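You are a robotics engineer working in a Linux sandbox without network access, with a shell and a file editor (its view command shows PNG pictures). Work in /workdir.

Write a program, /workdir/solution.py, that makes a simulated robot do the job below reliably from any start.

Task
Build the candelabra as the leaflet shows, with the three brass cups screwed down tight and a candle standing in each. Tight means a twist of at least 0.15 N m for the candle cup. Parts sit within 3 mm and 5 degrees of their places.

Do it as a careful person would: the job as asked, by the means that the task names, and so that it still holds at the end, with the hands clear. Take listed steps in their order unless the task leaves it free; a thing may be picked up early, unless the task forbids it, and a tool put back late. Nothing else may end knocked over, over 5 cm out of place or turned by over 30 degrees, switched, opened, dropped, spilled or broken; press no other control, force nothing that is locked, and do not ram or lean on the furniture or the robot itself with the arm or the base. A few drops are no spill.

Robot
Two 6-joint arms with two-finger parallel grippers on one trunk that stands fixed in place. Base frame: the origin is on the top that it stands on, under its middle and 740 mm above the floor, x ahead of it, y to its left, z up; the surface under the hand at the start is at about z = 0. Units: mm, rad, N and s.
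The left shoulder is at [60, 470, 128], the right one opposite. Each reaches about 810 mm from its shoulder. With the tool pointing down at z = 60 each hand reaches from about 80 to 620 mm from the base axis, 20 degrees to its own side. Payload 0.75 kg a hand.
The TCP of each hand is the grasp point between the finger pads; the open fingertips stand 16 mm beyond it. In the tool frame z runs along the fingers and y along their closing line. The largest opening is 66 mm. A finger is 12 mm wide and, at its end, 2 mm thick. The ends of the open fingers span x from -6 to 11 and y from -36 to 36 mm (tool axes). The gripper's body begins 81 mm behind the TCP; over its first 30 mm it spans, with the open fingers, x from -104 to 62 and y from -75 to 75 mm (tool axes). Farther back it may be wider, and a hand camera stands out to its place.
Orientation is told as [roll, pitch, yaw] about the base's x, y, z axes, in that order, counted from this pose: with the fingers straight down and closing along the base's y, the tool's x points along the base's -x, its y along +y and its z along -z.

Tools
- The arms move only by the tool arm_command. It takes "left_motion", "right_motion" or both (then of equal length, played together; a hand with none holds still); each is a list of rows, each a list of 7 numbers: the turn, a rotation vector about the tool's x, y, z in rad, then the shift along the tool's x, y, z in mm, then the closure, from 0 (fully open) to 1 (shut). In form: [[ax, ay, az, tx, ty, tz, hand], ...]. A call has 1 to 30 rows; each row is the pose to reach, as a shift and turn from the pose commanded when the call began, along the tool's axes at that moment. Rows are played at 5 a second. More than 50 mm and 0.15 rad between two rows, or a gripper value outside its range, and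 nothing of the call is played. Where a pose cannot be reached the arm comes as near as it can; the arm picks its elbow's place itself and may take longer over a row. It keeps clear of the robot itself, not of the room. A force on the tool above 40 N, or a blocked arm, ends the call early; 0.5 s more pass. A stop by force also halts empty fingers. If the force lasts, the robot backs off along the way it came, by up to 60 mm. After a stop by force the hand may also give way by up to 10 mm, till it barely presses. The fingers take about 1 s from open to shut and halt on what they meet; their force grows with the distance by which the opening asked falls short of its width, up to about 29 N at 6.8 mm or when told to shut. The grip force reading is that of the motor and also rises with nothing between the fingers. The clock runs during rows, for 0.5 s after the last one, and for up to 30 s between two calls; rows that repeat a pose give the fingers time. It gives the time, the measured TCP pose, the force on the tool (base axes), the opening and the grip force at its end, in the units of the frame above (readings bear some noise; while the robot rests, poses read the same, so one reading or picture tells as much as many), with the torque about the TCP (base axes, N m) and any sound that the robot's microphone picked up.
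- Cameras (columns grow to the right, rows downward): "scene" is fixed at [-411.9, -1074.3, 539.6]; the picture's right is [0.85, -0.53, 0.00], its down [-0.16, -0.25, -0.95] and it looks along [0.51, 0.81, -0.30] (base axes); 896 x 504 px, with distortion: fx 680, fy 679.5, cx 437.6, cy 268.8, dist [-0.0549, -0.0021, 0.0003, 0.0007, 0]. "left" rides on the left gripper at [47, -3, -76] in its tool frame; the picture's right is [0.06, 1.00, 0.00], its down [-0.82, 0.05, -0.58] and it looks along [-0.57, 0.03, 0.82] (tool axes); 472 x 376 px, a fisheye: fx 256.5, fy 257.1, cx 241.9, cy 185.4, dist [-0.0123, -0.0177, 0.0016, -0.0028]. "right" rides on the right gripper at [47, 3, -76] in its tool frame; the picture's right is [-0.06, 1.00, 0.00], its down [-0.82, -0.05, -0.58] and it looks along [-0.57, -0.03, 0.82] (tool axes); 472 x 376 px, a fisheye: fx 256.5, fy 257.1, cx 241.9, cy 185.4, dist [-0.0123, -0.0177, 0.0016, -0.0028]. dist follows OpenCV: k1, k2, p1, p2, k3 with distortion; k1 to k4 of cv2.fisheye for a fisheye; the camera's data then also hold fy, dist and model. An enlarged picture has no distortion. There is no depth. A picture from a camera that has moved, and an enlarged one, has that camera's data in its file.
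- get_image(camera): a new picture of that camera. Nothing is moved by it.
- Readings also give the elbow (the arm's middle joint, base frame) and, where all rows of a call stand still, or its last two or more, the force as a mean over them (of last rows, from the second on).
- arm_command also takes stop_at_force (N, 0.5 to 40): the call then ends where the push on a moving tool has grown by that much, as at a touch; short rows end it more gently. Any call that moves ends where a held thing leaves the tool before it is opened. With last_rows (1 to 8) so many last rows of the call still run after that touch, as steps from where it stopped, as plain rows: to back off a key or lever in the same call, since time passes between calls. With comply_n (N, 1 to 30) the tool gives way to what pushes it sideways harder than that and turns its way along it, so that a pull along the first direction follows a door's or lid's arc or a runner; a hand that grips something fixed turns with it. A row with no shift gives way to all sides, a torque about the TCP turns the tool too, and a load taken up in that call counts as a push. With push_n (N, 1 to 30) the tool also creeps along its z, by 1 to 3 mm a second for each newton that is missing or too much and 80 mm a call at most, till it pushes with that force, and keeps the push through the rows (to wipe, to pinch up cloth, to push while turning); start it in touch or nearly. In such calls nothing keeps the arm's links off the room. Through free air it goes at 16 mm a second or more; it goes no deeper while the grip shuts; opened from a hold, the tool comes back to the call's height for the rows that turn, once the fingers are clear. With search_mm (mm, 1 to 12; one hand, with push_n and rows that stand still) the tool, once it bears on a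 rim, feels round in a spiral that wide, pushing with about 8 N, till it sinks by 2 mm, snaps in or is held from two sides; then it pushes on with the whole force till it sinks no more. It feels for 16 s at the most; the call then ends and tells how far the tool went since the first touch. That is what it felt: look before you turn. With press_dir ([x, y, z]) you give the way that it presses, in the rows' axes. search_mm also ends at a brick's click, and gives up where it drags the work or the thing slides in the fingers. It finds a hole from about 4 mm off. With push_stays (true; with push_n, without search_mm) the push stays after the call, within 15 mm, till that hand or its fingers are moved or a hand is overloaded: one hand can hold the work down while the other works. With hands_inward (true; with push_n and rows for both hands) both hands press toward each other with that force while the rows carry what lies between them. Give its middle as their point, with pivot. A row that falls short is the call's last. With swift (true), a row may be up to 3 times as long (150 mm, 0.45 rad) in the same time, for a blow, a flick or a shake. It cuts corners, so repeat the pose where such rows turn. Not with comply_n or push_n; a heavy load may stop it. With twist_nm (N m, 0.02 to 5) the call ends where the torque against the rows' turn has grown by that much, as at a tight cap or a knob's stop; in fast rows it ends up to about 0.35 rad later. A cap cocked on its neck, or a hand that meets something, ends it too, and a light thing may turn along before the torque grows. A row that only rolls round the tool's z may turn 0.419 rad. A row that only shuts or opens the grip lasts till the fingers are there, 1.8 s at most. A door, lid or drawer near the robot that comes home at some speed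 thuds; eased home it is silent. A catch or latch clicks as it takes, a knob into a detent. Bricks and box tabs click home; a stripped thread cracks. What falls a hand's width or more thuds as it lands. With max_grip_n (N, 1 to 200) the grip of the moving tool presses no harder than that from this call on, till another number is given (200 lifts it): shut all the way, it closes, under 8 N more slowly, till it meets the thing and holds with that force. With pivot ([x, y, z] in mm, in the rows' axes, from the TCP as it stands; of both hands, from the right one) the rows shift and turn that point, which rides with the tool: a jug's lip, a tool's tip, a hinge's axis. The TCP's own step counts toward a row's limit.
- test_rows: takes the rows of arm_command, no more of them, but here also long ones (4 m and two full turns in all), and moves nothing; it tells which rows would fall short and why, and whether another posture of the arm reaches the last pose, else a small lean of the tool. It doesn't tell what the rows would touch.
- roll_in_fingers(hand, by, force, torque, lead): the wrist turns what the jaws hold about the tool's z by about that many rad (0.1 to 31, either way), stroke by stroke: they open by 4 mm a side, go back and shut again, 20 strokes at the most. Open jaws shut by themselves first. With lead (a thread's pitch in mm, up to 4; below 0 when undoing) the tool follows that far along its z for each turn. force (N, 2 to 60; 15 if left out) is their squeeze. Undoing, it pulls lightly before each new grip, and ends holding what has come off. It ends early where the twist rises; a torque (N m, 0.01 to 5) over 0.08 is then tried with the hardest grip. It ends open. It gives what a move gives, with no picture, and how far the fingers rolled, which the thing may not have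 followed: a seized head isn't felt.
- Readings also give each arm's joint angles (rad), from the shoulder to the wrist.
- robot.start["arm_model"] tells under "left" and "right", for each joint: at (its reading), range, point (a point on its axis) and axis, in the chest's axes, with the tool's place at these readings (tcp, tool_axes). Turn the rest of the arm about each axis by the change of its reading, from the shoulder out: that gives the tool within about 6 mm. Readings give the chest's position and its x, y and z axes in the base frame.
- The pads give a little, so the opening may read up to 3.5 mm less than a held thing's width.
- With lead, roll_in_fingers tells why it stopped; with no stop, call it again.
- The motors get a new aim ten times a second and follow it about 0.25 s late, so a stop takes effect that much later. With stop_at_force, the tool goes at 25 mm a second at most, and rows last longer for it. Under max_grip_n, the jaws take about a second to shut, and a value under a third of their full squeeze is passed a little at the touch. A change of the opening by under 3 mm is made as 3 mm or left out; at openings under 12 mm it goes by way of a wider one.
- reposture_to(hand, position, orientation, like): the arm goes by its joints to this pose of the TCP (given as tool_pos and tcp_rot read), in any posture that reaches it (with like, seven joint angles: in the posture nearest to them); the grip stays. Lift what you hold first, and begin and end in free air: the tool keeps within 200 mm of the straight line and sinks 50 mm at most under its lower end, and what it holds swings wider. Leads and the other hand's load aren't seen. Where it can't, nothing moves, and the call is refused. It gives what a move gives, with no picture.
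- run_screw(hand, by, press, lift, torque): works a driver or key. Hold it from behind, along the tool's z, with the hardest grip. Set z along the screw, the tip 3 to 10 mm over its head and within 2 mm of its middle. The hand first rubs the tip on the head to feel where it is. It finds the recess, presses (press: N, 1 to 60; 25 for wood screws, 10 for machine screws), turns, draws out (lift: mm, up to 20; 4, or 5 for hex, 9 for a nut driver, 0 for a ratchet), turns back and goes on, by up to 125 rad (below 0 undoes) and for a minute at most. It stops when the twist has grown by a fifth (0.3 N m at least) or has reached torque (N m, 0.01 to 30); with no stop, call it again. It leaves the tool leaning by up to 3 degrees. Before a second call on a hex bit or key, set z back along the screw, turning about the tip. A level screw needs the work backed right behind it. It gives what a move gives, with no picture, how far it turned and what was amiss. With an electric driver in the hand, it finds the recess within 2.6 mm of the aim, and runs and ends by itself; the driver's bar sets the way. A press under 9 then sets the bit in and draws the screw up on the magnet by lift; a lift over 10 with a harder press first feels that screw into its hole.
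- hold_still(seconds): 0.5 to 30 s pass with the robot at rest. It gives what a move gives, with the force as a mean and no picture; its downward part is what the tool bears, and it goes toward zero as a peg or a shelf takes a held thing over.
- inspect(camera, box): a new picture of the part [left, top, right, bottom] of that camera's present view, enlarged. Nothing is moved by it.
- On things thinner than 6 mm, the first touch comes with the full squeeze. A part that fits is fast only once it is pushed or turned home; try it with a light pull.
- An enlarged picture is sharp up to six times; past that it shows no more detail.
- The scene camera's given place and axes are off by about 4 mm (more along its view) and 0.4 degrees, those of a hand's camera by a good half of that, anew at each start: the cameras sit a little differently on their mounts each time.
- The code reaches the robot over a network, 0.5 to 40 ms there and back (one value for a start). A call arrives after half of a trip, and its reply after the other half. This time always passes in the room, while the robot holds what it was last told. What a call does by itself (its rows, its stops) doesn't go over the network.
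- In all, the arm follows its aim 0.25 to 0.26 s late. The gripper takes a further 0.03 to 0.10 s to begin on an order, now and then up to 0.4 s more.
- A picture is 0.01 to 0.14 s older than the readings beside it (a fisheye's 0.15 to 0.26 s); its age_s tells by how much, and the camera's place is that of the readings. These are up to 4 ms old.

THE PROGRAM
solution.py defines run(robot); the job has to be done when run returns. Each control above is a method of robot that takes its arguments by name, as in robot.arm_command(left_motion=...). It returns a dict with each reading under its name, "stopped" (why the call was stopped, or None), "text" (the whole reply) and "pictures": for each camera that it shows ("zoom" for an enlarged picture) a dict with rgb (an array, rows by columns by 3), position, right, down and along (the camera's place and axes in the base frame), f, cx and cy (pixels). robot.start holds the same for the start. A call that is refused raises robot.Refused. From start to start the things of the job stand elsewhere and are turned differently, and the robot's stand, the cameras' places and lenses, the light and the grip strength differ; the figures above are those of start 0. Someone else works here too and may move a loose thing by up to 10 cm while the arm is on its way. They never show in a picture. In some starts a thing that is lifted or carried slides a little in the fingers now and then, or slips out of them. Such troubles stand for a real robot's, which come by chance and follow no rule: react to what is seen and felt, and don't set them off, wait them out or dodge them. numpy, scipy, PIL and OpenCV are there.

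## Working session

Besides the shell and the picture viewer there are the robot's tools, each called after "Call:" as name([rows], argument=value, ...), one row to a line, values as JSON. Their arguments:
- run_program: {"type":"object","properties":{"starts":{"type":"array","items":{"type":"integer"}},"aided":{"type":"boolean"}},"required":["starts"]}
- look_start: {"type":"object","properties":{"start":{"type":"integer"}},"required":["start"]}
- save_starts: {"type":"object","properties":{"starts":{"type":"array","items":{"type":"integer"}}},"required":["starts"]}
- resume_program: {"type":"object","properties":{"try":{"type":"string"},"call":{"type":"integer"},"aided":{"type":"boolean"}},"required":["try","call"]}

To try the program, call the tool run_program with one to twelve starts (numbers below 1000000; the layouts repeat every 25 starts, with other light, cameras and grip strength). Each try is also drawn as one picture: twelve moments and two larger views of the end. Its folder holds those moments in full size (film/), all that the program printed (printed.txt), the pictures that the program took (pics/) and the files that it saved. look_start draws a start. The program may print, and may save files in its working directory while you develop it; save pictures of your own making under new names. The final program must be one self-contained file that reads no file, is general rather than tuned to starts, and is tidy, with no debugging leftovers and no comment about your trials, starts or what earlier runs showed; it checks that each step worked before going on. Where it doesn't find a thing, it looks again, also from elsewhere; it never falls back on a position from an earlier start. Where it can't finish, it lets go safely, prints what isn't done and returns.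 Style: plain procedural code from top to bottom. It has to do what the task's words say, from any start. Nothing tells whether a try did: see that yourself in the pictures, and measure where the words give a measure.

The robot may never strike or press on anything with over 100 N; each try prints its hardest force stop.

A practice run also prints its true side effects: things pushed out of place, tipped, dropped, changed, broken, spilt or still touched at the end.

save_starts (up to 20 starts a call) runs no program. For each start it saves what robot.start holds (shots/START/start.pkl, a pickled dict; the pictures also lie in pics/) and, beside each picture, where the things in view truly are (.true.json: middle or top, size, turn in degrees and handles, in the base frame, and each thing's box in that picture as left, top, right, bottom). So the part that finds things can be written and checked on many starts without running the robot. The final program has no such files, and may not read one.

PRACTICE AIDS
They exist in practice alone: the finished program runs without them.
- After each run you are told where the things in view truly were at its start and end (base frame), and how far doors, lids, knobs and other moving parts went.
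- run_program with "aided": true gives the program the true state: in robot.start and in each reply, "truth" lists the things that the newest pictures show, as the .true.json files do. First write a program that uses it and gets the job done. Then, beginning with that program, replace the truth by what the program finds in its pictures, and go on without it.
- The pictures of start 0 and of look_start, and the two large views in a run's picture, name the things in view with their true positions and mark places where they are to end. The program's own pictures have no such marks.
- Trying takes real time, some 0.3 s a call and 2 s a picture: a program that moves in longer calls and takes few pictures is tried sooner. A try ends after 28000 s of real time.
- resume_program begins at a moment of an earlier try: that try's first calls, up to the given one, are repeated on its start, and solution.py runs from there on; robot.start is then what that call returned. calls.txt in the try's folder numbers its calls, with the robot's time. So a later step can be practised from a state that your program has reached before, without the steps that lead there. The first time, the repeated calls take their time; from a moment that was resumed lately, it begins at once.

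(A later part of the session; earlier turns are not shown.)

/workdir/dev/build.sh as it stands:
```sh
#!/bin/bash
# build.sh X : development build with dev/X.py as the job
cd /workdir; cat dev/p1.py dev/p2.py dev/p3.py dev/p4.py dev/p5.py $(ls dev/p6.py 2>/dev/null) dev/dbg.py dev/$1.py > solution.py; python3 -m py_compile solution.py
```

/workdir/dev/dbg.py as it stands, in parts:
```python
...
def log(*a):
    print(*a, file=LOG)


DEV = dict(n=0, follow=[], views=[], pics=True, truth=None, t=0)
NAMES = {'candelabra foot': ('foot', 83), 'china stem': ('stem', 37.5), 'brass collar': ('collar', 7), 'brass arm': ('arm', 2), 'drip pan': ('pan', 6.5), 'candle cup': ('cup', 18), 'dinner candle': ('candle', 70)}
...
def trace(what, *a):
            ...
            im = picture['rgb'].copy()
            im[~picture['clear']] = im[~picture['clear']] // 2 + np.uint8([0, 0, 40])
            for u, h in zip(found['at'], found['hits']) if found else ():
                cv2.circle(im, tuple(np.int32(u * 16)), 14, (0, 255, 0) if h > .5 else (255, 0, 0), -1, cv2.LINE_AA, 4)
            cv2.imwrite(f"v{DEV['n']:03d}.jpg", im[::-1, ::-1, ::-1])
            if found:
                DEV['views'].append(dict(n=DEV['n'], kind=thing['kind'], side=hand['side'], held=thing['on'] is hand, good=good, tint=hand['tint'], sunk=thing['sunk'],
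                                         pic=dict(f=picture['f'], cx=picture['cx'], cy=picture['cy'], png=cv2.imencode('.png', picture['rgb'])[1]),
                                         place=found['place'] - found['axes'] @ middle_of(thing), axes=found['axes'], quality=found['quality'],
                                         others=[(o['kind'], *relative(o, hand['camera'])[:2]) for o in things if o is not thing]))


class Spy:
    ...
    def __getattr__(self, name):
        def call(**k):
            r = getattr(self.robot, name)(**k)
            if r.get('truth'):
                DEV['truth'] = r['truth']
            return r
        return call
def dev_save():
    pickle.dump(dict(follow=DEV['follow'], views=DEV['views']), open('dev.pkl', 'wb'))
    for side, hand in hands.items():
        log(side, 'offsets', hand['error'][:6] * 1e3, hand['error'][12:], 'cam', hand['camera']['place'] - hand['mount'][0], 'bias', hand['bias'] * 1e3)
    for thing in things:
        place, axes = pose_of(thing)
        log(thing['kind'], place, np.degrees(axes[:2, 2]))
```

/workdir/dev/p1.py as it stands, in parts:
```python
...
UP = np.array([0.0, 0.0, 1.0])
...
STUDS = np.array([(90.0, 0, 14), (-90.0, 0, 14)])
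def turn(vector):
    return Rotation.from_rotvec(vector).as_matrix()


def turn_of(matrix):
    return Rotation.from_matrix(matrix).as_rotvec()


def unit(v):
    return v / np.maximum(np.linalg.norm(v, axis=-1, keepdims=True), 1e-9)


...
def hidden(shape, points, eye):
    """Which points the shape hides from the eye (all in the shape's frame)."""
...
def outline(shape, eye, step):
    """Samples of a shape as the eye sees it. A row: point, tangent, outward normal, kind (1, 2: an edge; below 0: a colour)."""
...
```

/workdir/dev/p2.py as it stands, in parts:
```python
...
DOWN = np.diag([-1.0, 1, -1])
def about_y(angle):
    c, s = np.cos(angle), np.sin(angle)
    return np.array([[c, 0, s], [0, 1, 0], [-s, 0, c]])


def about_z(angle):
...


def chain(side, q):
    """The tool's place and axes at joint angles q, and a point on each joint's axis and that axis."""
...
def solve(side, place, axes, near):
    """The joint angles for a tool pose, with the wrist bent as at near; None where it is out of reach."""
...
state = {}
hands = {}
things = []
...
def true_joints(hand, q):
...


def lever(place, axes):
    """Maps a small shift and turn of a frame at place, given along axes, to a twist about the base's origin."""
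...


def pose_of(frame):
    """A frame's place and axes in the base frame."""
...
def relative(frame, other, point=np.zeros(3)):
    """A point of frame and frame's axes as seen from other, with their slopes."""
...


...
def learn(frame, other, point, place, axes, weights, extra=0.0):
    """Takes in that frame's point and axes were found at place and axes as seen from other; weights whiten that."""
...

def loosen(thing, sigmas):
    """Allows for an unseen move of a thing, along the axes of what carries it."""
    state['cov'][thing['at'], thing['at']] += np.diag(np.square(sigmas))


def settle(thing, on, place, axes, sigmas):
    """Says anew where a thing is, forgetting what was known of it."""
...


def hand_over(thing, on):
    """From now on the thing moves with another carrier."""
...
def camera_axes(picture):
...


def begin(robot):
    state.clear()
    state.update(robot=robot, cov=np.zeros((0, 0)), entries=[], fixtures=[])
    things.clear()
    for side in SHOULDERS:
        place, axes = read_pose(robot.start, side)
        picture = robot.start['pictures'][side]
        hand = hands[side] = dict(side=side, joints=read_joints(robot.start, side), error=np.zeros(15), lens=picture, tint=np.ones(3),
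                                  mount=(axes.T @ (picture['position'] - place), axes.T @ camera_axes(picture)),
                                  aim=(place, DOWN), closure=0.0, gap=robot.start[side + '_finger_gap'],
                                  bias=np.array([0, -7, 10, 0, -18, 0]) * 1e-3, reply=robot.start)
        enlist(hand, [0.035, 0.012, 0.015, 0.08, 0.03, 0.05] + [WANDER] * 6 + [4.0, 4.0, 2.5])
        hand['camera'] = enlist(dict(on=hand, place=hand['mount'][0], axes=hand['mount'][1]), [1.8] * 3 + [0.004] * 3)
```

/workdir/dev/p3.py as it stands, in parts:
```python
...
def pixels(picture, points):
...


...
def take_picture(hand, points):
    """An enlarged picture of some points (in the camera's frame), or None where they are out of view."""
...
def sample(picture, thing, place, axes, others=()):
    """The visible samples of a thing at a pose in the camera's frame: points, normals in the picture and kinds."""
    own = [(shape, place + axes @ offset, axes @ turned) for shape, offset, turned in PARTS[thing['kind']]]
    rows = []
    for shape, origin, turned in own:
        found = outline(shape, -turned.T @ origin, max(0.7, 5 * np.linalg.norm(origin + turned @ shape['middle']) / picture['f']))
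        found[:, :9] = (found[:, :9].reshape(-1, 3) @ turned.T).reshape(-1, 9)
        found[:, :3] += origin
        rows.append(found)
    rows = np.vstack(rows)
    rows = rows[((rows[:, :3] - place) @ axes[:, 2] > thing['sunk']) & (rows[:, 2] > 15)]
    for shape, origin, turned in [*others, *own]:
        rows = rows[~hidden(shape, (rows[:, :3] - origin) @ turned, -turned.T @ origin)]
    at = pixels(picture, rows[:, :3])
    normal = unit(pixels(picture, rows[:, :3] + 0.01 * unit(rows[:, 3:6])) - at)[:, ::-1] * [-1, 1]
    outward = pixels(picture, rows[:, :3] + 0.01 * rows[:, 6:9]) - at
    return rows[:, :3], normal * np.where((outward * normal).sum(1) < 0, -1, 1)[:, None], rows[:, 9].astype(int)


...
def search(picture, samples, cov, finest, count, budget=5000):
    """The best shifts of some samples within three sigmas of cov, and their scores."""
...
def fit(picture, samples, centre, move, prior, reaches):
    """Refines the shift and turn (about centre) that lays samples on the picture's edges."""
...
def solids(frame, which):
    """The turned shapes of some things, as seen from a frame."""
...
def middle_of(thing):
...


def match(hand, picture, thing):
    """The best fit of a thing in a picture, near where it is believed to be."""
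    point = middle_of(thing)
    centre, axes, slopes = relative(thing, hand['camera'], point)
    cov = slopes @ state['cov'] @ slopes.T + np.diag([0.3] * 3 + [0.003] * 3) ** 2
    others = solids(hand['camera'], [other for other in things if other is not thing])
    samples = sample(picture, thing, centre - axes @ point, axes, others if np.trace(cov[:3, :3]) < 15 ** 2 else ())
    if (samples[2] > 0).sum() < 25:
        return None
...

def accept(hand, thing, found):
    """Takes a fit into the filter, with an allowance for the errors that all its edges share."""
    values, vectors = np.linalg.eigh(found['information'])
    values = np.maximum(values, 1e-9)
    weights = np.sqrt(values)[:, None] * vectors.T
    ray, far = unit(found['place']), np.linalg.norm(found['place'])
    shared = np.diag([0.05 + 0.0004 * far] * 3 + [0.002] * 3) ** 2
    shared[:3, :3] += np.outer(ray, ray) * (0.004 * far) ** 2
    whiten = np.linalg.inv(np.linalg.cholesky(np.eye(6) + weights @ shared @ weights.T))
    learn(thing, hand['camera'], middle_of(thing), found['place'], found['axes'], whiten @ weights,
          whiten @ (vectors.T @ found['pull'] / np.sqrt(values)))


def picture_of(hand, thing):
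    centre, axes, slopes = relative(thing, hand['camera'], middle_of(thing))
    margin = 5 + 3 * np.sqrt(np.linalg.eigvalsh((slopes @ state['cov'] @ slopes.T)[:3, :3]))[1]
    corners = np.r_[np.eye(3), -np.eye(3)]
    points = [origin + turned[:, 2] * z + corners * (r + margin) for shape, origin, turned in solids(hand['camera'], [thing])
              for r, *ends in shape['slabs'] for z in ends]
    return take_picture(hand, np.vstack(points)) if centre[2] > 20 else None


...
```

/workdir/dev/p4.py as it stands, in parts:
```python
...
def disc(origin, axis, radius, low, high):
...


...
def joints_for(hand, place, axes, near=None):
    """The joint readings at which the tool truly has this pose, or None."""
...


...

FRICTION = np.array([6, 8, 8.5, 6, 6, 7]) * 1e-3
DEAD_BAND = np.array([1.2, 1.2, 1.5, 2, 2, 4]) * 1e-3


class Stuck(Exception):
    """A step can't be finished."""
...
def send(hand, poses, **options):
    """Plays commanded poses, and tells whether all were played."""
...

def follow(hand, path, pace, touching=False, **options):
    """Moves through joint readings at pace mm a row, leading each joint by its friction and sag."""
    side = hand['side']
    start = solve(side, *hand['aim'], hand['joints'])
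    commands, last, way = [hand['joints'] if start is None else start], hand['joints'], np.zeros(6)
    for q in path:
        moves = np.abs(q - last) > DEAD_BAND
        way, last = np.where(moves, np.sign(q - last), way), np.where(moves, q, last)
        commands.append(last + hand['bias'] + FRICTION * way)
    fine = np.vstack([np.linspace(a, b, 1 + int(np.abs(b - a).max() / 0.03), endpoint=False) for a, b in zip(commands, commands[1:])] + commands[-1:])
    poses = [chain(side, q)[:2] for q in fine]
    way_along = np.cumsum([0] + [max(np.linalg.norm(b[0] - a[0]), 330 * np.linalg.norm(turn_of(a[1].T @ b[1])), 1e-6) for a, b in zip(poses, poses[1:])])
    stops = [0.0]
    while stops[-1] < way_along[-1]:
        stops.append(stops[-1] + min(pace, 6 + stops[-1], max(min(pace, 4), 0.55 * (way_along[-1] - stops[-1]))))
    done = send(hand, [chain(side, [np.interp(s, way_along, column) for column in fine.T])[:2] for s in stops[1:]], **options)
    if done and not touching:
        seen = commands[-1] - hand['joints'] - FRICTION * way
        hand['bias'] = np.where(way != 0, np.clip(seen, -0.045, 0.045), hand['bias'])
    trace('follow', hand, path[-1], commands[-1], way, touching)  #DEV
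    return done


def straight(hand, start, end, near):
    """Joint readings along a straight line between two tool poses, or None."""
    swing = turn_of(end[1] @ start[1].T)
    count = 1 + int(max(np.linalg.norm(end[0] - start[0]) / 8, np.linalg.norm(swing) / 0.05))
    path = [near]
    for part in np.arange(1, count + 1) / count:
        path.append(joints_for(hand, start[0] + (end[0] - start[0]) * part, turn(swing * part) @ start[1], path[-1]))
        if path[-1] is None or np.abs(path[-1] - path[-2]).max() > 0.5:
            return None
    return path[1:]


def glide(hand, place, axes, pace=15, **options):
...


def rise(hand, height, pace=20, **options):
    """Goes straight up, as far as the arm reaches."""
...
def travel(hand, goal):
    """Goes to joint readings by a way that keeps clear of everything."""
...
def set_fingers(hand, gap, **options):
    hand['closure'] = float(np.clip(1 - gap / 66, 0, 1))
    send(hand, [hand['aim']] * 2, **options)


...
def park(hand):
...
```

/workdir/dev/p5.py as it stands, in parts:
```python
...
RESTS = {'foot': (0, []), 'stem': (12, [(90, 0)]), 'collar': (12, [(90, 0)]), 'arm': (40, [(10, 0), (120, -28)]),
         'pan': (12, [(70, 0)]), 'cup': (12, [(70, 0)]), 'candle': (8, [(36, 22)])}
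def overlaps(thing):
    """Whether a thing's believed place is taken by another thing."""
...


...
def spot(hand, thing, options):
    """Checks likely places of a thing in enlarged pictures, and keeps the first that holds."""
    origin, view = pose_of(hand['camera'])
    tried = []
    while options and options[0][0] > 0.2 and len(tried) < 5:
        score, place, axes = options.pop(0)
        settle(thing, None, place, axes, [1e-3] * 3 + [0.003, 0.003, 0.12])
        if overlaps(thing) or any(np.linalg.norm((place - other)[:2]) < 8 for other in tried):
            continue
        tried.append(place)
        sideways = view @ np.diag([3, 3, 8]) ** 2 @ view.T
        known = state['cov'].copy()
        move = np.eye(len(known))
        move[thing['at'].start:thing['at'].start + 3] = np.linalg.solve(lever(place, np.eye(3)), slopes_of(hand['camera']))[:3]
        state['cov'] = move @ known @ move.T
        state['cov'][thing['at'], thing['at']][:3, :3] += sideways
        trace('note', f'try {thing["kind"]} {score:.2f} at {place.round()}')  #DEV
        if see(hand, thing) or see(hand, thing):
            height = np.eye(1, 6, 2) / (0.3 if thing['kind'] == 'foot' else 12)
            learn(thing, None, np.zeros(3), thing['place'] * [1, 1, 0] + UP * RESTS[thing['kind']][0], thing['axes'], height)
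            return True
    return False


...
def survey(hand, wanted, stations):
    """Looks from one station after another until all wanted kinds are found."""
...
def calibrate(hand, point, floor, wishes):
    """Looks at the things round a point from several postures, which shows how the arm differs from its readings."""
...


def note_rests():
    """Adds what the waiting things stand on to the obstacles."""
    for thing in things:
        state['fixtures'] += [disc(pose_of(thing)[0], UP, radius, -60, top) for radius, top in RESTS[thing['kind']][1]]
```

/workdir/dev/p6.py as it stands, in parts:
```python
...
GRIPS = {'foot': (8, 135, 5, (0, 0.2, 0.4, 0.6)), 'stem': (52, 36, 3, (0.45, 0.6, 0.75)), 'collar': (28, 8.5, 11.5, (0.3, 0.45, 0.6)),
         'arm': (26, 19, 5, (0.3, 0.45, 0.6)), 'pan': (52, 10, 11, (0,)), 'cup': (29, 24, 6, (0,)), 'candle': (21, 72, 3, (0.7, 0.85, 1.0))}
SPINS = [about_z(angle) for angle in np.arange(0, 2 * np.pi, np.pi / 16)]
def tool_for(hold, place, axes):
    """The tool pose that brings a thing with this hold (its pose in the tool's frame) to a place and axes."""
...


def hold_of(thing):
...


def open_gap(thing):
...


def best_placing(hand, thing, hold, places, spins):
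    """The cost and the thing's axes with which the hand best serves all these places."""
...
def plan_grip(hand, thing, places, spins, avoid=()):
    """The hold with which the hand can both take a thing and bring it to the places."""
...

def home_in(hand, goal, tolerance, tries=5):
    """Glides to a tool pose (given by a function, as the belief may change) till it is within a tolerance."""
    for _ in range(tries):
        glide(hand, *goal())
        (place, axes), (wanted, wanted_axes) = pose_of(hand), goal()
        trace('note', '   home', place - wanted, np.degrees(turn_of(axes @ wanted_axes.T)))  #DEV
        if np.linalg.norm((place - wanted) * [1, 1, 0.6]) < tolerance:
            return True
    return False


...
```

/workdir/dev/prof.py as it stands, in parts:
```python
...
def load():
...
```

```bash
cd /workdir
python3 - <<'E'
import re
def sub(path, old, new):
    s=open(path).read(); assert s.count(old)==1,(path,old[:60],s.count(old)); open(path,'w').write(s.replace(old,new))
# ---- p2
sub('dev/p2.py','''def loosen(thing, sigmas):
    """Allows for an unseen move of a thing, along the axes of what carries it."""
    state['cov'][thing['at'], thing['at']] += np.diag(np.square(sigmas))
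''','''def loosen(thing, sigmas, axes=np.eye(3), about=None):
    """Allows for an unseen shift and turn of a thing, along axes and about a point in the frame of what carries it."""
    spread = lever(np.zeros(3) if about is None else about - thing['place'], axes) * sigmas
    state['cov'][thing['at'], thing['at']] += spread @ spread.T
''')
sub('dev/p2.py','''def begin(robot):''','''def white_balance(rgb):
    """The factors that give the table's wood its usual colour."""
    red, green, blue = rgb.reshape(-1, 3).T.astype(float)
    wood = (red > 70) & (red < 245) & (blue < 0.75 * red)
    return np.array([1, 0.725, 0.47]) / [np.median(part[wood] / red[wood]) for part in (red, green, blue)]


def begin(robot):''')
sub('dev/p2.py','''lens=picture, tint=np.ones(3),
                                  mount=(axes.T @ (picture['position'] - place), axes.T @ camera_axes(picture)),
                                  aim=(place, DOWN), closure=0.0, gap=robot.start[side + '_finger_gap'],
                                  bias=np.array([0, -7, 10, 0, -18, 0]) * 1e-3, reply=robot.start)''','''lens=picture,
                                  mount=(axes.T @ (picture['position'] - place), axes.T @ camera_axes(picture)),
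                                  tint=white_balance(picture['rgb']), aim=(place + 6 * UP, axes), closure=0.0,
                                  gap=robot.start[side + '_finger_gap'], reply=robot.start)''')
# ---- p3
sub('dev/p3.py','''    rows = []
    for shape, origin, turned in own:
        found = outline(shape, -turned.T @ origin, max(0.7, 5 * np.linalg.norm(origin + turned @ shape['middle']) / picture['f']))
''','''    half = np.array(picture['clear'].shape[::-1]) / 2
    rows = []
    for shape, origin, turned in own:
        found = outline(shape, -turned.T @ origin, max(0.5, 5 * np.linalg.norm(origin + turned @ shape['middle']) / picture['f']))
''')
sub('dev/p3.py','''    rows = rows[((rows[:, :3] - place) @ axes[:, 2] > thing['sunk']) & (rows[:, 2] > 15)]
    for shape, origin, turned in [*others, *own]:
        rows = rows[~hidden(shape, (rows[:, :3] - origin) @ turned, -turned.T @ origin)]
''','''    rows = rows[((rows[:, :3] - place) @ axes[:, 2] > thing['sunk']) & (rows[:, 2] > 15)
                & (np.abs(pixels(picture, rows[:, :3]) - half) < 1.4 * half).all(1)]
    for shape, origin, turned in own:
        rows = rows[~hidden(shape, (rows[:, :3] - origin) @ turned, -turned.T @ origin)]
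    for shape, origin, turned in others:
        behind = np.where((rows[:, 9:] == 2) & (shape['rows'][:, 4] == 2).any(), 3, 1)
        rows = rows[~hidden(shape, (rows[:, :3] * behind - origin) @ turned, -turned.T @ origin)]
''')
s=open('dev/p3.py').read()
a=s.index('def match(hand'); b=s.index('def accept(')
s=s[:a]+'''def first_guesses(picture, samples, centre, cov, extent):
    """Likely shifts and turns of some samples about centre, and how rough they are in mm."""
    spreads, turns = np.linalg.eigh(cov[3:, 3:])
    along = cov[:, 3:] @ turns[:, -1] / spreads[-1]
    count = min(6, int(np.sqrt(spreads[-1]) * extent))
    step = 2.5 * np.sqrt(spreads[-1]) / (count + 0.5)
    rest = cov - np.outer(along, along) * (spreads[-1] - (step / 2) ** 2) * (count > 0)
    wobble = 0.4 * extent * np.sqrt(np.linalg.eigvalsh(rest[3:, 3:])[-2:].mean())
    guesses = []
    for k in range(-count, count + 1):
        move = along * k * step
        turned = (samples[0] - centre) @ turn(move[3:]).T + centre + move[:3]
        shifts, scores = search(picture, (turned, *samples[1:]), rest[:3, :3] + 0.5 * np.eye(3), wobble, 2 if count else 4, 2500 if count else 5000)
        guesses += [(score - 0.02 * (k / (count + 0.5)) ** 2, move + rest[:, :3] @ np.linalg.solve(rest[:3, :3], shift))
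                    for shift, score in zip(shifts, scores)]
    return [move for _, move in sorted(guesses, key=lambda guess: -guess[0])[:4 + count // 2]], wobble


def match(hand, picture, thing, point):
    """The best fit of a thing in a picture of one of its points, near where it is believed to be."""
    centre, axes, slopes = relative(thing, hand['camera'], point)
    if thing['kind'] != 'arm':
        slopes[3:] -= np.outer(axes[:, 2], axes[:, 2] @ slopes[3:])
    cov = slopes @ state['cov'] @ slopes.T + np.diag([0.3] * 3 + [0.003] * 3) ** 2
    others = solids(hand['camera'], [other for other in things if other is not thing])
    samples = sample(picture, thing, centre - axes @ point, axes, others if np.trace(cov[:3, :3]) < 15 ** 2 else ())
    if (samples[2] > 0).sum() < 25:
        return None
    extent = np.sqrt(((samples[0] - centre) ** 2).sum(1).mean())
    moves, wobble = first_guesses(picture, samples, centre, cov, extent)
    prior, wide = np.linalg.inv(cov * 2), np.clip(3 * wobble * picture['f'] / max(centre[2], 40), 4, 14)

    def best_of(fits):
        return max(filter(None, fits), key=lambda f: f['quality'] * min(1, 0.6 + f['share']) - 0.003 * f['surprise'], default=None)

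    def resample(move):
        turned = turn(move[3:]) @ axes
        points, normal, kind = sample(picture, thing, centre + move[:3] - turned @ point, turned, others)
        return (points - centre - move[:3]) @ turn(move[3:]) + centre, normal, kind

    best = best_of([fit(picture, resample(move) if np.linalg.norm(move * [1, 1, 1, 80, 80, 80]) > 5 else samples, centre, move, prior,
                        (wide, 0.7 * wide, 4, 3, 2)) for move in moves])
    if best is None:
        return None
    samples = resample(best['move'])
    depth = np.r_[unit(centre), 0, 0, 0] * 1.5 * centre[2] * np.linalg.norm(centre) / picture['f'] / extent
    best = best_of([fit(picture, samples, centre, best['move'] + k * depth, prior, (3, 2.5, 2, 2)) for k in (0, -1, 1, -2, 2)])
    if best is not None:
        best.update(point=point, place=centre + best['move'][:3], axes=turn(best['move'][3:]) @ axes)
    return best


'''+s[b:]
s=s.replace("learn(thing, hand['camera'], middle_of(thing), found['place']","learn(thing, hand['camera'], found['point'], found['place']")
a=s.index('def picture_of(')
s=s[:a]+'''def picture_of(hand, thing, point, reach):
    centre, axes, slopes = relative(thing, hand['camera'], point)
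    margin = 5 + 3 * np.sqrt(np.linalg.eigvalsh((slopes @ state['cov'] @ slopes.T)[:3, :3]))[1]
    corners = np.r_[np.eye(3), -np.eye(3)]
    points = [origin + turned[:, 2] * z + corners * (r + margin) for shape, origin, turned in solids(hand['camera'], [thing])
              for r, *ends in shape['slabs'] for z in ends]
    return take_picture(hand, centre + corners * (reach + margin) if reach else np.vstack(points)) if centre[2] > 20 else None


def see(hand, thing, point=None, reach=0):
    """Looks at a thing, or at what lies within reach of one of its points, and learns from it where it is found as expected."""
    point = middle_of(thing) if point is None else point
    picture = picture_of(hand, thing, point, reach)
    found = picture and match(hand, picture, thing, point)
    good = bool(found) and found['quality'] > 0.52 and found['surprise'] < 25
    trace('see', hand, thing, picture, found, good)  #DEV
    if good:
        accept(hand, thing, found)
    return good
'''
open('dev/p3.py','w').write(s)
# ---- p4
sub('dev/p4.py','''FRICTION = np.array([6, 8, 8.5, 6, 6, 7]) * 1e-3
DEAD_BAND = np.array([1.2, 1.2, 1.5, 2, 2, 4]) * 1e-3
''','''DEAD_BAND = np.array([1.2, 1.5, 1.8, 1.8, 1.8, 4]) * 1e-3
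''')
s=open('dev/p4.py').read()
a=s.index('def follow('); b=s.index('def straight(')
s=s[:a]+'''def lag(side, q):
    """By how much each joint's command has to lead it for the arm's weight, and by how much more or less for friction."""
    _, axes, points, joint_axes = chain(side, q)
    levers = (np.cross(points[3] + axes @ [-20, 0, 100] - points, -UP) * joint_axes).sum(1)
    return -levers * [0, 4.4e-5, 3.6e-5, 7e-5, 3e-5, 0], np.array([2.2, 0.03 * max(levers[1], 200), 5, 3, 3.5, 2.5]) * 1e-3


def follow(hand, path, pace, touching=False, **options):
    """Moves through joint readings at pace mm a row, leading each joint by its lag."""
    side, before = hand['side'], hand['joints']
    start = solve(side, *hand['aim'], before)
    commands, last, way = [before if start is None else start], before, np.zeros(6)
    sag, friction = lag(side, before)
    slack = np.clip((commands[0] - before - sag) / friction, -1, 1)
    for q in path:
        moves = np.abs(q - last) > DEAD_BAND
        way, last = np.where(moves, np.sign(q - last), way), np.where(moves, q, last)
        sag, friction = lag(side, last)
        commands.append(last + sag + friction * np.where(way == 0, slack, way))
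    fine = np.vstack([np.linspace(a, b, 1 + int(np.abs(b - a).max() / 0.03), endpoint=False) for a, b in zip(commands, commands[1:])] + commands[-1:])
    poses = [chain(side, q)[:2] for q in fine]
    way_along = np.cumsum([0] + [max(np.linalg.norm(b[0] - a[0]), 330 * np.linalg.norm(turn_of(a[1].T @ b[1])), 1e-6) for a, b in zip(poses, poses[1:])])
    stops = [0.0]
    while stops[-1] < way_along[-1]:
        stops.append(stops[-1] + min(pace, 6 + stops[-1], max(min(pace, 4), 0.55 * (way_along[-1] - stops[-1]))))
    done = send(hand, [chain(side, [np.interp(s, way_along, column) for column in fine.T])[:2] for s in stops[1:]], **options)
    if done and not touching:
        lead = commands[-1] - hand['joints']
        slid = (way != 0) & (np.abs(hand['joints'] - before) > 0.004)
        expected = np.where(slid, 0.3 * lead + 0.7 * (sag + friction * way), np.clip(lead, sag - friction, sag + friction))
        hand['aim'] = chain(side, hand['joints'] + expected)[:2]
    trace('follow', hand, path[-1], commands[-1], way, touching)  #DEV
    return done


def slopes_at(hand, point):
    """How a point that rides on the tool moves with each joint."""
    points, axes = chain(hand['side'], true_joints(hand, hand['joints']))[2:]
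    return np.cross(axes, point - hand['error'][12:] - points).T


def nudge(hand, point, shift, counted, joints, **options):
    """Shifts such a point along the counted axes with only some joints; their friction holds the others."""
    q = hand['joints'].copy()
    q[joints] += np.linalg.lstsq(slopes_at(hand, point)[np.ix_(counted, joints)], shift[counted], rcond=None)[0]
    return follow(hand, [q], 4, **options)


'''+s[b:]
open('dev/p4.py','w').write(s)
sub('dev/p4.py','''    send(hand, [hand['aim']] * 2, **options)''','''    send(hand, [hand['aim']] * 3, **options)''')
# ---- p5
sub('dev/p5.py','''            learn(thing, None, np.zeros(3), thing['place'] * [1, 1, 0] + UP * RESTS[thing['kind']][0], thing['axes'], height)
            return True
''','''            learn(thing, None, np.zeros(3), thing['place'] * [1, 1, 0] + UP * RESTS[thing['kind']][0], thing['axes'], height)
            if not overlaps(thing):
                return True
''')
sub('dev/p5.py','''        state['fixtures'] += [disc(pose_of(thing)[0], UP, radius, -60, top) for radius, top in RESTS[thing['kind']][1]]
''','''        state['fixtures'] += [disc(pose_of(thing)[0], UP, radius, -60, top) for radius, top in RESTS[thing['kind']][1]]


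def note_leaflet(cups):
    """Keeps the hands off the leaflet, which leans back just behind the row of cups."""
    front, face = max(pose_of(cup)[0][0] for cup in cups) + 50, about_y(0.33)
    state['fixtures'] += [disc([front, y, 0] + face[:, 2] * 140, face[:, 0], 145, 0, 60) for y in range(250, 551, 75)]
''')
sub('dev/dbg.py',"place=found['place'] - found['axes'] @ middle_of(thing)","place=found['place'] - found['axes'] @ found['point']")
sub('dev/dbg.py',", 'bias', hand['bias'] * 1e3)",")")
sub('dev/dbg.py','''            r = getattr(self.robot, name)(**k)
''','''            r = getattr(self.robot, name)(**k)
            DEV['calls'] += 1
            DEV['last'] = r.get('t')
''')
sub('dev/dbg.py',"truth=None, t=0)","truth=None, t=0, calls=0, last=0)")
open('dev/dbg.py','a').write('''

def checkpoint(label):
    state['robot'].hold_still(seconds=0.5)
    log(f"=== {label}: call {DEV['calls']} t {DEV['last']}")
    pickle.dump((label, {k: v for k, v in state.items() if k != 'robot'}, hands, things, DEV['calls'], DEV['truth']), open(f"ck_{DEV['last']:.1f}.pkl", 'wb'))


def restore(robot):
    import glob
    import os
    if robot.start['t'] < 1:
        return None
    path = max(glob.glob(f"/workdir/runs/*/ck_{robot.start['t']:.1f}.pkl"), key=os.path.getmtime)
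    label, s, h, t, DEV['calls'], truth = pickle.load(open(path, 'rb'))
    state.update(s, robot=Spy(robot)); hands.update(h); things[:] = t
    DEV['truth'] = truth
    log('restored', path, label)
    return label
''')
# ---- p6
s=open('dev/p6.py').read()
a=s.index('def home_in(')
s=s[:a]+'''def home_in(hand, goal, tolerance, tries=6):
    """Brings the tool within a tolerance of a pose (given by a function, as the belief may change)."""
    for _ in range(tries):
        (place, axes), (wanted, wanted_axes) = pose_of(hand), goal()
        miss, square = wanted - place, np.linalg.norm(turn_of(axes @ wanted_axes.T)) < 0.03
        trace('note', '   home', miss, np.degrees(turn_of(axes @ wanted_axes.T)))  #DEV
        if square and np.linalg.norm(miss * [1, 1, 0.7]) < tolerance:
            return True
        if square and np.linalg.norm(miss) < 4 and abs(miss @ axes[:, 2]) < tolerance:
            nudge(hand, place, miss, [0, 1, 2], [3, 4])
        else:
            glide(hand, wanted, wanted_axes)
    return False


def allow_slip(thing, amount):
    """A held thing may slide between the pads and swing about the line that joins them."""
    loosen(thing, np.array([1, 0.2, 1, 0.005, 0.03, 0.005]) * amount, about=UP * GRIPS[thing['kind']][2])


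def take(hand, thing, places, spins):
    """Takes a thing and lifts it clear of its rest."""
    width = GRIPS[thing['kind']][0]
    hold = plan_grip(hand, thing, places, spins)
    if hold is None:
        raise Stuck('no grip')

    def goal(back):
        tcp, tool = tool_for(hold, *pose_of(thing))
        return tcp - tool[:, 2] * back, tool

    set_fingers(hand, open_gap(thing))
    travel(hand, joints_for(hand, *goal(60)))
    if not see(hand, thing):
        raise Stuck('not seen')
    home_in(hand, lambda: goal(28), 2.5, 2)
    if not see(hand, thing):
        raise Stuck('not seen')
    home_in(hand, lambda: goal(0), 1.2)
    see(hand, thing)
    home_in(hand, lambda: goal(0), 0.8 if thing['kind'] == 'cup' else 1.3)
    set_fingers(hand, 0)
    trace('note', 'gap', hand['gap'], hand['reply'][hand['side'] + '_grip_force'])  #DEV
    hand_over(thing, hand)
    loosen(thing, [0.7, 1.5, 0.7, 0.012, 0.012, 0.012])
    loosen(thing, [0, 0, 0, 0, 0, 0.13], thing['axes'])
    see(hand, thing)
    trace('note', 'hold', thing['place'] - hold[0], np.degrees(turn_of(thing['axes'] @ hold[1].T)))  #DEV
    rise(hand, 34, 8)
    allow_slip(thing, 1)
    thing['sunk'] = -99
    see(hand, thing)
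    trace('note', 'hold', thing['place'] - hold[0], np.degrees(turn_of(thing['axes'] @ hold[1].T)))  #DEV


def let_go(hand, thing, on):
    hand_over(thing, on)
    set_fingers(hand, open_gap(thing) - 4)
    place, axes = pose_of(hand)
    glide(hand, place - axes[:, 2] * 45, axes)


def bring_foot(hand, foot, spot):
    """Carries the foot by its rod, just clear of the table, to where both hands reach it."""
    take(hand, foot, [spot, spot + UP * 20], SPINS)
    axes = best_placing(hand, foot, hold_of(foot), [spot, spot + UP * 20], SPINS)[1]
    glide(hand, *tool_for(hold_of(foot), spot + UP * 15, axes), 25)
    home_in(hand, lambda: tool_for(hold_of(foot), spot + UP * 6, axes), 3, 2)
    glide(hand, *tool_for(hold_of(foot), spot - UP * 5, axes), 4, touching=True)
    let_go(hand, foot, None)
    settle(foot, None, foot['place'] * [1, 1, 0], axes, [4, 4, 0.2, 0.002, 0.002, 0.01])
    see(hand, foot)


def point_of(host, point):
    place, axes = pose_of(host)
    return place + axes @ point


def allow_nudges():
    """The candelabra may have slid a little, and its arm may have swung."""
    for thing in state['built']:
        loosen(thing, {'foot': [1.5, 1.5, 0, 0, 0, 0.01], 'arm': [0.3, 0.3, 0.1, 0.008, 0.008, 0.05]}.get(thing['kind'], [0.2, 0.2, 0.1, 0.003, 0.003, 0]))


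def lower_onto(hand, thing, host, seat, tip, spins):
    """Brings the held thing over a seat of the host and lowers it over the tip that stands this high above the seat."""
    def point(height):
        return point_of(host, seat + UP * height)

    axes = best_placing(hand, thing, hold_of(thing), [point(0), point(tip + 30)], spins)[1]
    if axes is None:
        raise Stuck('no way to place it')

    def goal(height):
        return tool_for(hold_of(thing), point(height), axes)

    def miss():
        """How high the thing is over the tip, and how far beside it the shoulder alone would lower it."""
        place = pose_of(thing)[0]
        way = slopes_at(hand, place)[:, 1]
        height = (place - point(tip))[2]
        trace('note', '  offset', place - point(tip), np.degrees(relative(thing, host)[1][:2, 2]), hand['reply'][hand['side'] + '_ft_force'])  #DEV
        return height, place - way * height / way[2] - point(tip)

    def look():
        see(hand, host, seat + UP * (tip - 5), 25)
        see(hand, thing)

    def centre(tolerance):
        for _ in range(6):
            aside = miss()[1]
            if np.linalg.norm(aside) < tolerance:
                break
            nudge(hand, pose_of(thing)[0], -aside, [0, 1], [3, 4])

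    def sink(height, touching=False):
        nudge(hand, pose_of(thing)[0], UP * (height - miss()[0]), [2], [1], touching=touching)

    tcp, tool = goal(tip + 30)
    travel(hand, joints_for(hand, tcp - tool[:, 0] * {'pan': 42, 'cup': 15}.get(thing['kind'], 0), tool))
    allow_slip(thing, 0.6)
    for other in state['built']:
        if other['kind'] in ('foot', 'arm'):
            see(hand, other)
    look()
    for attempt in range(4):
        for _ in range(4):
            q = joints_for(hand, *goal(tip))
            q[1] += 13 / slopes_at(hand, point(tip))[2, 1]
            follow(hand, [q], 12)
            height, aside = miss()
            if np.linalg.norm(aside) < 3 and abs(height - 13) < 4:
                break
        look()
        centre(1.2)
        for _ in range(4):
            if miss()[0] < 6:
                break
            sink(4)
        look()
        centre(0.5)
        sink(-4 if thing['kind'] == 'cup' else -8, True)
        miss()
        allow_slip(thing, 1)
        look()
        if miss()[0] < (1 if thing['kind'] == 'cup' else -4):
            break
    else:
        raise Stuck('it does not go on')
    if thing['kind'] == 'cup':
        return axes
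    if tip > 15:
        for height in np.linspace(tip - 8, 4, 2 + int(tip / 40))[1:]:
            glide(hand, *goal(height), 8)
            miss()
    sink(-tip - 2, True)
    miss()
    return axes


def fit_part(hand, thing, host, seat, tip, spins):
    take(hand, thing, [point_of(host, seat + UP * height) for height in (0, tip + 30)], spins)
    axes = lower_onto(hand, thing, host, seat, tip, spins)
    if thing['kind'] == 'cup':
        return
    let_go(hand, thing, host)
    allow_nudges()
    settle(thing, host, seat, pose_of(host)[1].T @ axes, [0.5, 0.5, 1.5, 0.008, 0.008, 0.1])
    state['built'].append(thing)
    see(hand, host)
    see(hand, thing)
    trace('note', 'placed', thing['kind'], thing['place'] - seat, np.degrees(thing['axes'][:2, 2]))  #DEV
'''
open('dev/p6.py','w').write(s)
E
cat > dev/x1.py <<'E'


def of_kind(kind):
    return [thing for thing in things if thing['kind'] == kind]


def loose(kind):
    return [thing for thing in of_kind(kind) if thing['on'] is None]


def run(robot):
    label = restore(robot)
    if label is None:
        begin(Spy(robot))
    left, right = hands['left'], hands['right']

    def s_find():
        for hand in (left, right):
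            rise(hand, 320 - pose_of(hand)[0][2])
        park(right)
        print('missing', survey(left, ['foot'], [(260, 120), (330, 60), (180, 120), (260, 220)]))
        foot = things[0]
        state['built'] = [foot]
        print('missing', survey(left, ['pan'] * 3 + ['cup'] * 3, [(260, 360), (300, 430), (200, 330), (200, 460)]))
        note_leaflet(of_kind('cup'))
        calibrate(left, np.mean([pose_of(t)[0] for t in things[1:]], 0), 285, [(0, 0, 1.4), (0, 0, -1.4)])
        calibrate(left, pose_of(foot)[0] + UP * 60, 230, [(0.6, 0.5, 0), (-0.6, 0.5, 0), (0, 0, 1.4)])
        bring_foot(left, foot, np.array([262.0, 45, 0]))
        park(left)
        print('missing', survey(right, ['stem', 'arm', 'collar'] + ['candle'] * 3, [(260, -290), (370, -310), (200, -350), (300, -180)]))
        calibrate(right, pose_of(of_kind('arm')[0])[0], 200, [(0, 0, 1.4), (0, 0, -1.4), (0.8, 0.6, 0)])
        calibrate(right, pose_of(foot)[0] + UP * 60, 200, [(0.6, 0.6, 0), (-0.6, 0.6, 0)])
        note_rests()

    def s_stack():
        foot, stem, collar, arm = (of_kind(k)[0] for k in ('foot', 'stem', 'collar', 'arm'))
        fit_part(right, stem, foot, UP * 34, 132, SPINS)
        fit_part(right, collar, foot, UP * 109, 57, SPINS)
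        fit_part(right, arm, foot, UP * 123, 43, [about_z(0.44), about_z(0.44 + np.pi)])
        park(right)

    def s_pans():
        foot, arm = (of_kind(k)[0] for k in ('foot', 'arm'))
        for host, seat in ((foot, UP * 153), (arm, STUDS[0]), (arm, STUDS[1])):
            fit_part(left, min(loose('pan'), key=lambda t: t['place'][1]), host, seat, 13, SPINS)

    def s_cup():
        foot, arm = (of_kind(k)[0] for k in ('foot', 'arm'))
        fit_part(left, min(loose('cup'), key=lambda t: t['place'][1]), foot, UP * 158.4, 7.6, SPINS)

    def s_roll():
        r = state['robot'].roll_in_fingers(hand='left', by=10, force=15, torque=0.25, lead=1.25)
        print(r['text'])

    steps = [s_find, s_stack, s_pans, s_cup, s_roll]
    try:
        for step in steps[[s.__name__ for s in steps].index(label) if label else 0:]:
            if step.__name__ != label:
                checkpoint(step.__name__)
            step()
    finally:
        dev_save()
E
bash dev/build.sh x1
```

```text
(no output)
```

Call:
run_program(starts=[10], aided=true)

```text
start 10: the program ran to its end; ended at 457 s after 370 calls; force stops 0; side effects: cand cup is still touched; picture: runs/014_start10/film.png
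truly, at the start (base frame, mm): candelabra foot middle [300.0, 95.0, 83.0], turned -95.0 degrees; china stem middle [245.0, -250.0, 50.0], turned 180.0 degrees; brass collar middle [252.0, -307.0, 19.0], turned 171.0 degrees; brass arm middle [320.0, -310.0, 42.0], turned -90.0 degrees; drip pan middle [248.0, 435.0, 19.0], turned 180.0 degrees; dinner candle middle [415.0, -285.0, 78.0], turned 180.0 degrees; drip pan middle [275.0, 343.0, 19.0], turned -178.0 degrees; dinner candle middle [415.0, -345.0, 78.0], turned 180.0 degrees; drip pan middle [248.0, 265.0, 19.0], turned 180.0 degrees; dinner candle middle [415.0, -405.0, 78.0], turned 180.0 degrees; candle cup middle [332.0, 435.0, 30.0], turned 180.0 degrees; candle cup middle [332.0, 350.0, 30.0], turned 180.0 degrees; candle cup middle [332.0, 265.0, 30.0], turned 180.0 degrees; leaflet middle [647.0, 382.0, 133.0], turned -90.0 degrees
truly, at the end (base frame, mm): candelabra foot middle [265.0, 42.0, 83.0], turned -92.0 degrees; china stem middle [108.0, 137.0, 25.0], turned 163.0 degrees; brass collar middle [143.0, 95.0, 7.0], turned 105.0 degrees; brass arm middle [198.0, 113.0, 13.0], turned 49.0 degrees; drip pan middle [359.0, 46.0, 7.0], turned -157.0 degrees; dinner candle middle [415.0, -285.0, 78.0], turned 180.0 degrees; drip pan middle [186.0, 0.0, 7.0], turned -165.0 degrees; dinner candle middle [415.0, -345.0, 78.0], turned 180.0 degrees; drip pan middle [266.0, 42.0, 41.0], turned 110.0 degrees; dinner candle middle [415.0, -405.0, 78.0], turned 180.0 degrees; candle cup middle [332.0, 435.0, 30.0], turned 180.0 degrees; candle cup middle [332.0, 350.0, 30.0], turned 180.0 degrees; candle cup middle [265.0, 42.0, 179.0], turned 105.0 degrees
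missing []
missing []
missing []
t: 457.2
left_tool_pos: [262.3, 44.0, 193.6]
left_tcp_rot: [0.061, -0.014, 2.121]
left_ft_force: [-5.1, 11.0, -0.4]
left_torque: [-0.45, 0.11, -0.01]
left_finger_gap: 28.5
left_grip_force: 13.9
left_joint angles: [1.101, 0.407, 0.0, 1.121, 0.061, 1.621, -3.058]
left_elbow: [137.8, 315.1, 380.0]
right_tool_pos: [257.7, -374.3, 333.3]
right_tcp_rot: [0.106, -0.217, 0.297]
right_ft_force: [-0.9, 0.6, 0.4]
right_torque: [-0.01, -0.03, -0.02]
right_finger_gap: 37.6
right_grip_force: 0.1
right_joint angles: [0.37, -0.541, 0.0, 1.731, 0.093, 1.728, 0.086]
right_elbow: [-36.9, -507.0, 416.1]
chest position: [-0.1, -0.1, 128.0]
chest axes: [[1.0, 0.0, 0.0], [0.0, 1.0, 0.0], [0.0, 0.0, 1.0]]
fingers rolled: 3.718
strokes: 5
stopped: the arm has no room for the strokes
```

```bash
cd /workdir/runs/014_start10; grep -n "===" log.txt; awk '/=== s_stack/,/grip collar/' log.txt | cut -c1-170; grep -B8 "=== s_stack" log.txt | cut -c1-170
```

```text
1:=== s_find: call 1 t 1.1
90:=== s_stack: call 102 t 119.7
229:=== s_pans: call 222 t 263.8
367:=== s_cup: call 338 t 392.6
404:=== s_roll: call 369 t 428.3
=== s_stack: call 102 t 119.7
[118] grip stem cost 2.9 34.37746770784939
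[125]  see#59 r stem ok q0.77 s2 sh1.0 mv[ 0.5 -0.3 -2.3][0.  0.1 0.1] d141 err[ 12.5 -17.7   3.3] true[245.0, -250.0, 50.0] tilt0 yaw180.0
[125]    home [ 14.7  -9.2 -25.3] [ 0.2  0.  -0.1]
[128]    home [-0.1  0.5 -0.6] [ 0.  -0.  -0.2]
[128]  see#60 r stem ok q0.80 s1 sh1.0 mv[ 0.2  0.  -0.6][-0. -0. -0.] d112 err[ 11.9 -18.    2.7] true[245.0, -250.0, 50.0] tilt0 yaw180.0
[128]    home [ 13.3  -7.4 -23.1] [ 0.1 -0.  -0.1]
[130]    home [ 0.6 -0.7  0.1] [-0.   0.2  0.4]
[130]  see#61 r stem ok q0.75 s0 sh1.0 mv[-0.   0.  -0.4][-0.  0.  0.] d87 err[ 11.9 -18.    2.5] true[245.0, -250.0, 50.0] tilt0 yaw180.0
[130]    home [-0.2 -0.3  0.7] [0.  0.1 0.3]
[132] gap 50.5 21.2
[132]  see#62 r stem ok q0.73 s0 sh0.9 mv[ 0.1  0.2 -0.5][-0.1 -0.  -0. ] d86 err[ 12.2 -18.    2.2] true[245.0, -250.0, 50.0] tilt0 yaw180.0
[132] hold [-0.   0.2 -1. ] [ 0.  -0.  -0.1]
[135]  see#63 r stem ok q0.65 s0 sh0.8 mv[ 0.1 -0.  -0.5][-0.4  0.1  0.1] d86 err[ 11.3 -17.2   3.1] true[245.0, -252.0, 81.0] tilt0 yaw180.0
[135] hold [ 0.   0.3 -1.2] [ 0.1 -0.4  0.1]
[140]  see#64 r foot NO q0.30 s5 sh0.8 mv[-27.9   5.1   7.6][ 0.  -0.  -0.1] d269 err[-3.3  1.5  0. ] true[266.0, 42.0, 83.0] tilt0 yaw-92.0
[140]  see#65 r foot NO q0.32 s9 sh0.7 mv[-33.3   4.1   2.8][-0.  0.  0.] d141 err[-3.3  1.5  0. ] true[266.0, 42.0, 83.0] tilt0 yaw-92.0
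[140]  see#66 r stem ok q0.67 s0 sh0.8 mv[ 0.1 -0.  -0.3][-0.3 -0.  -0.1] d86 err[ 32.2 -18.3   4.2] true[228.0, 62.0, 229.0] tilt1 yaw-112.0
[142]   offset [ 0.3 -0.7 15.8] [-0.4 -1.4] [3.1, 16.5, 2.1]
[142]  see#67 r foot NO q0.34 s6 sh0.8 mv[-26.9   3.6   3.5][ 0.1 -0.  -0.1] d127 err[-3.3  1.5  0. ] true[266.0, 42.0, 83.0] tilt0 yaw-92.0
[142]  see#68 r stem ok q0.66 s0 sh0.8 mv[ 0.1 -0.  -0.1][-0.1 -0.  -0. ] d86 err[ 32.  -19.2   4.2] true[231.0, 61.0, 215.0] tilt1 yaw-111.0
[142]   offset [ 0.4 -0.8 15.7] [-0.4 -1.4] [3.1, 16.5, 2.1]
[142]   offset [ 0.4 -0.8 15.7] [-0.4 -1.4] [3.1, 16.5, 2.1]
[142]   offset [ 0.4 -0.8 15.7] [-0.4 -1.4] [3.1, 16.5, 2.1]
[145]   offset [1.1 1.  3.1] [-0.2 -0.3] [-0.5, -3.2, 1.2]
[145]  see#69 r foot NO q0.31 s5 sh0.8 mv[-27.3   3.7   5.6][ 0.  -0.  -0.1] d119 err[-3.3  1.5  0. ] true[266.0, 42.0, 83.0] tilt0 yaw-92.0
[145]  see#70 r stem ok q0.64 s0 sh0.8 mv[ 0. -0. -0.][ 0. -0. -0.] d86 err[ 31.8 -18.8   3.9] true[232.0, 63.0, 202.0] tilt1 yaw-111.0
[145]   offset [1.2 0.9 2.4] [-0.2 -0.3] [-0.5, -3.2, 1.2]
[147]   offset [-0.3 -0.7 -1.2] [0.2 0.5] [-1.2, -5.8, -2.2]
[148]   offset [-1.  -0.4 -1.4] [0.5 0.4] [-2.5, -8.4, -2.7]
[148]   offset [-0.8  0.  -1.5] [0.4 0.3] [-2.8, -12.8, -3.9]
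[149]   offset [ 0.8  1.3 -0.6] [-0.   0.1] [-0.8, -2.6, -0.2]
[150]   offset [ 0.   0.8 -1. ] [0.2 0.2] [-1.6, -8.8, -3.6]
[151]   offset [ 0.   0.9 -1.1] [0.2 0.2] [-1.1, -2.2, -1.9]
[152]   offset [  0.    0.1 -10.7] [0.7 1.1] [-1.1, -8.2, -2.8]
[152]  see#71 r foot NO q0.34 s9 sh0.8 mv[-32.1   1.3   1.1][ 0. -0. -0.] d109 err[-3.3  1.5  0. ] true[266.0, 42.0, 83.0] tilt0 yaw-92.0
[152]  see#72 r stem ok q0.65 s0 sh0.8 mv[ 0.   0.  -0.1][-0.1 -0.  -0. ] d86 err[ 32.2 -19.4   4.5] true[231.0, 64.0, 188.0] tilt2 yaw-112.0
[152]   offset [ -0.    0.4 -11. ] [0.7 1.1] [-1.1, -8.2, -2.8]
[154]   offset [  0.4   1.6 -37. ] [-0.3 -0.2] [4.7, 15.5, -0.6]
[156]   offset [ -0.9   0.8 -69.6] [ 0.1 -0. ] [0.2, 2.3, 2.7]
[158]   offset [  0.4  -0.2 -96.9] [ 0.2 -0.1] [0.2, 2.5, 3.6]
[160]   offset [   1.2   -0.6 -128.1] [-0.1 -0.1] [-1.0, 1.3, 2.8]
[160]   offset [   1.2   -0.6 -128.1] [-0.1 -0.1] [-1.0, 1.3, 2.8]
[161]   offset [   0.9   -0.2 -128.5] [-0.4  0.1] [-1.8, -6.4, 6.2]
[164]  see#73 r foot NO q0.31 s6 sh0.8 mv[-28.5   5.7   5. ][-0. -0. -0.] d170 err[-3.3  1.5  0. ] true[266.0, 42.0, 83.0] tilt0 yaw-92.0
[164]  see#74 r stem NO q0.16 s7 sh1.0 mv[ 12.9 -14.4  -8.1][ 0.1 -0.1 -0.2] d124 err[ 56.7 -12.6  10.5] true[206.0, 56.0, 61.0] tilt16 yaw-76.0
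[164] placed stem [0. 0. 0.] [ 0. -0.]
[164] grip collar cost 1.9 17.188733853924703
[105]  see#51 r arm ok q0.87 s1 sh0.9 mv[-0.2  0.1 -0.5][-0.1 -0.1 -0. ] d232 err[  9.7 -25.1   3.6] true[320.0, -310.0, 42.0] tilt0 yaw-90.0
[109]  see#52 r stem ok q0.63 s1 sh0.7 mv[ 0.1 -0.5 -0.6][0.1 0.1 0.1] d273 err[ 13.1 -17.4   3.1] true[245.0, -250.0, 50.0] tilt0 yaw180.0
[109]  see#53 r collar ok q0.97 s1 sh1.0 mv[ 0.1  0.3 -0.7][-0.  0.  0.] d272 err[  9.3 -18.    3.4] true[252.0, -307.0, 19.0] tilt0 yaw171.0
[109]  see#54 r candle ok q0.84 s0 sh0.2 mv[0.  0.2 0.3][-0.  0.  0.] d253 err[ 10.7 -29.5   4.2] true[415.0, -285.0, 78.0] tilt0 yaw180.0
[109]  see#55 r candle ok q0.90 s0 sh1.0 mv[-0.1 -0.1  0.1][-0.1 -0.  -0. ] d231 err[  6.8 -29.6   4. ] true[415.0, -345.0, 78.0] tilt0 yaw180.0
[109]  see#56 r arm ok q0.83 s1 sh0.9 mv[-0.1  0.1 -0.5][-0.1  0.   0.1] d234 err[  8.5 -22.9   3.6] true[320.0, -310.0, 42.0] tilt0 yaw-90.0
[114]  see#57 r foot NO q0.29 s5 sh0.9 mv[-26.8  -9.5 -12.9][ 0.1 -0.1 -0.1] d279 err[-3.3  1.5  0. ] true[266.0, 42.0, 83.0] tilt0 yaw-92.0
[118]  see#58 r foot NO q0.29 s9 sh1.0 mv[-35.5   8.4   9.2][ 0.1 -0.1 -0.1] d294 err[-3.3  1.5  0. ] true[266.0, 42.0, 83.0] tilt0 yaw-92.0
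=== s_stack: call 102 t 119.7
```

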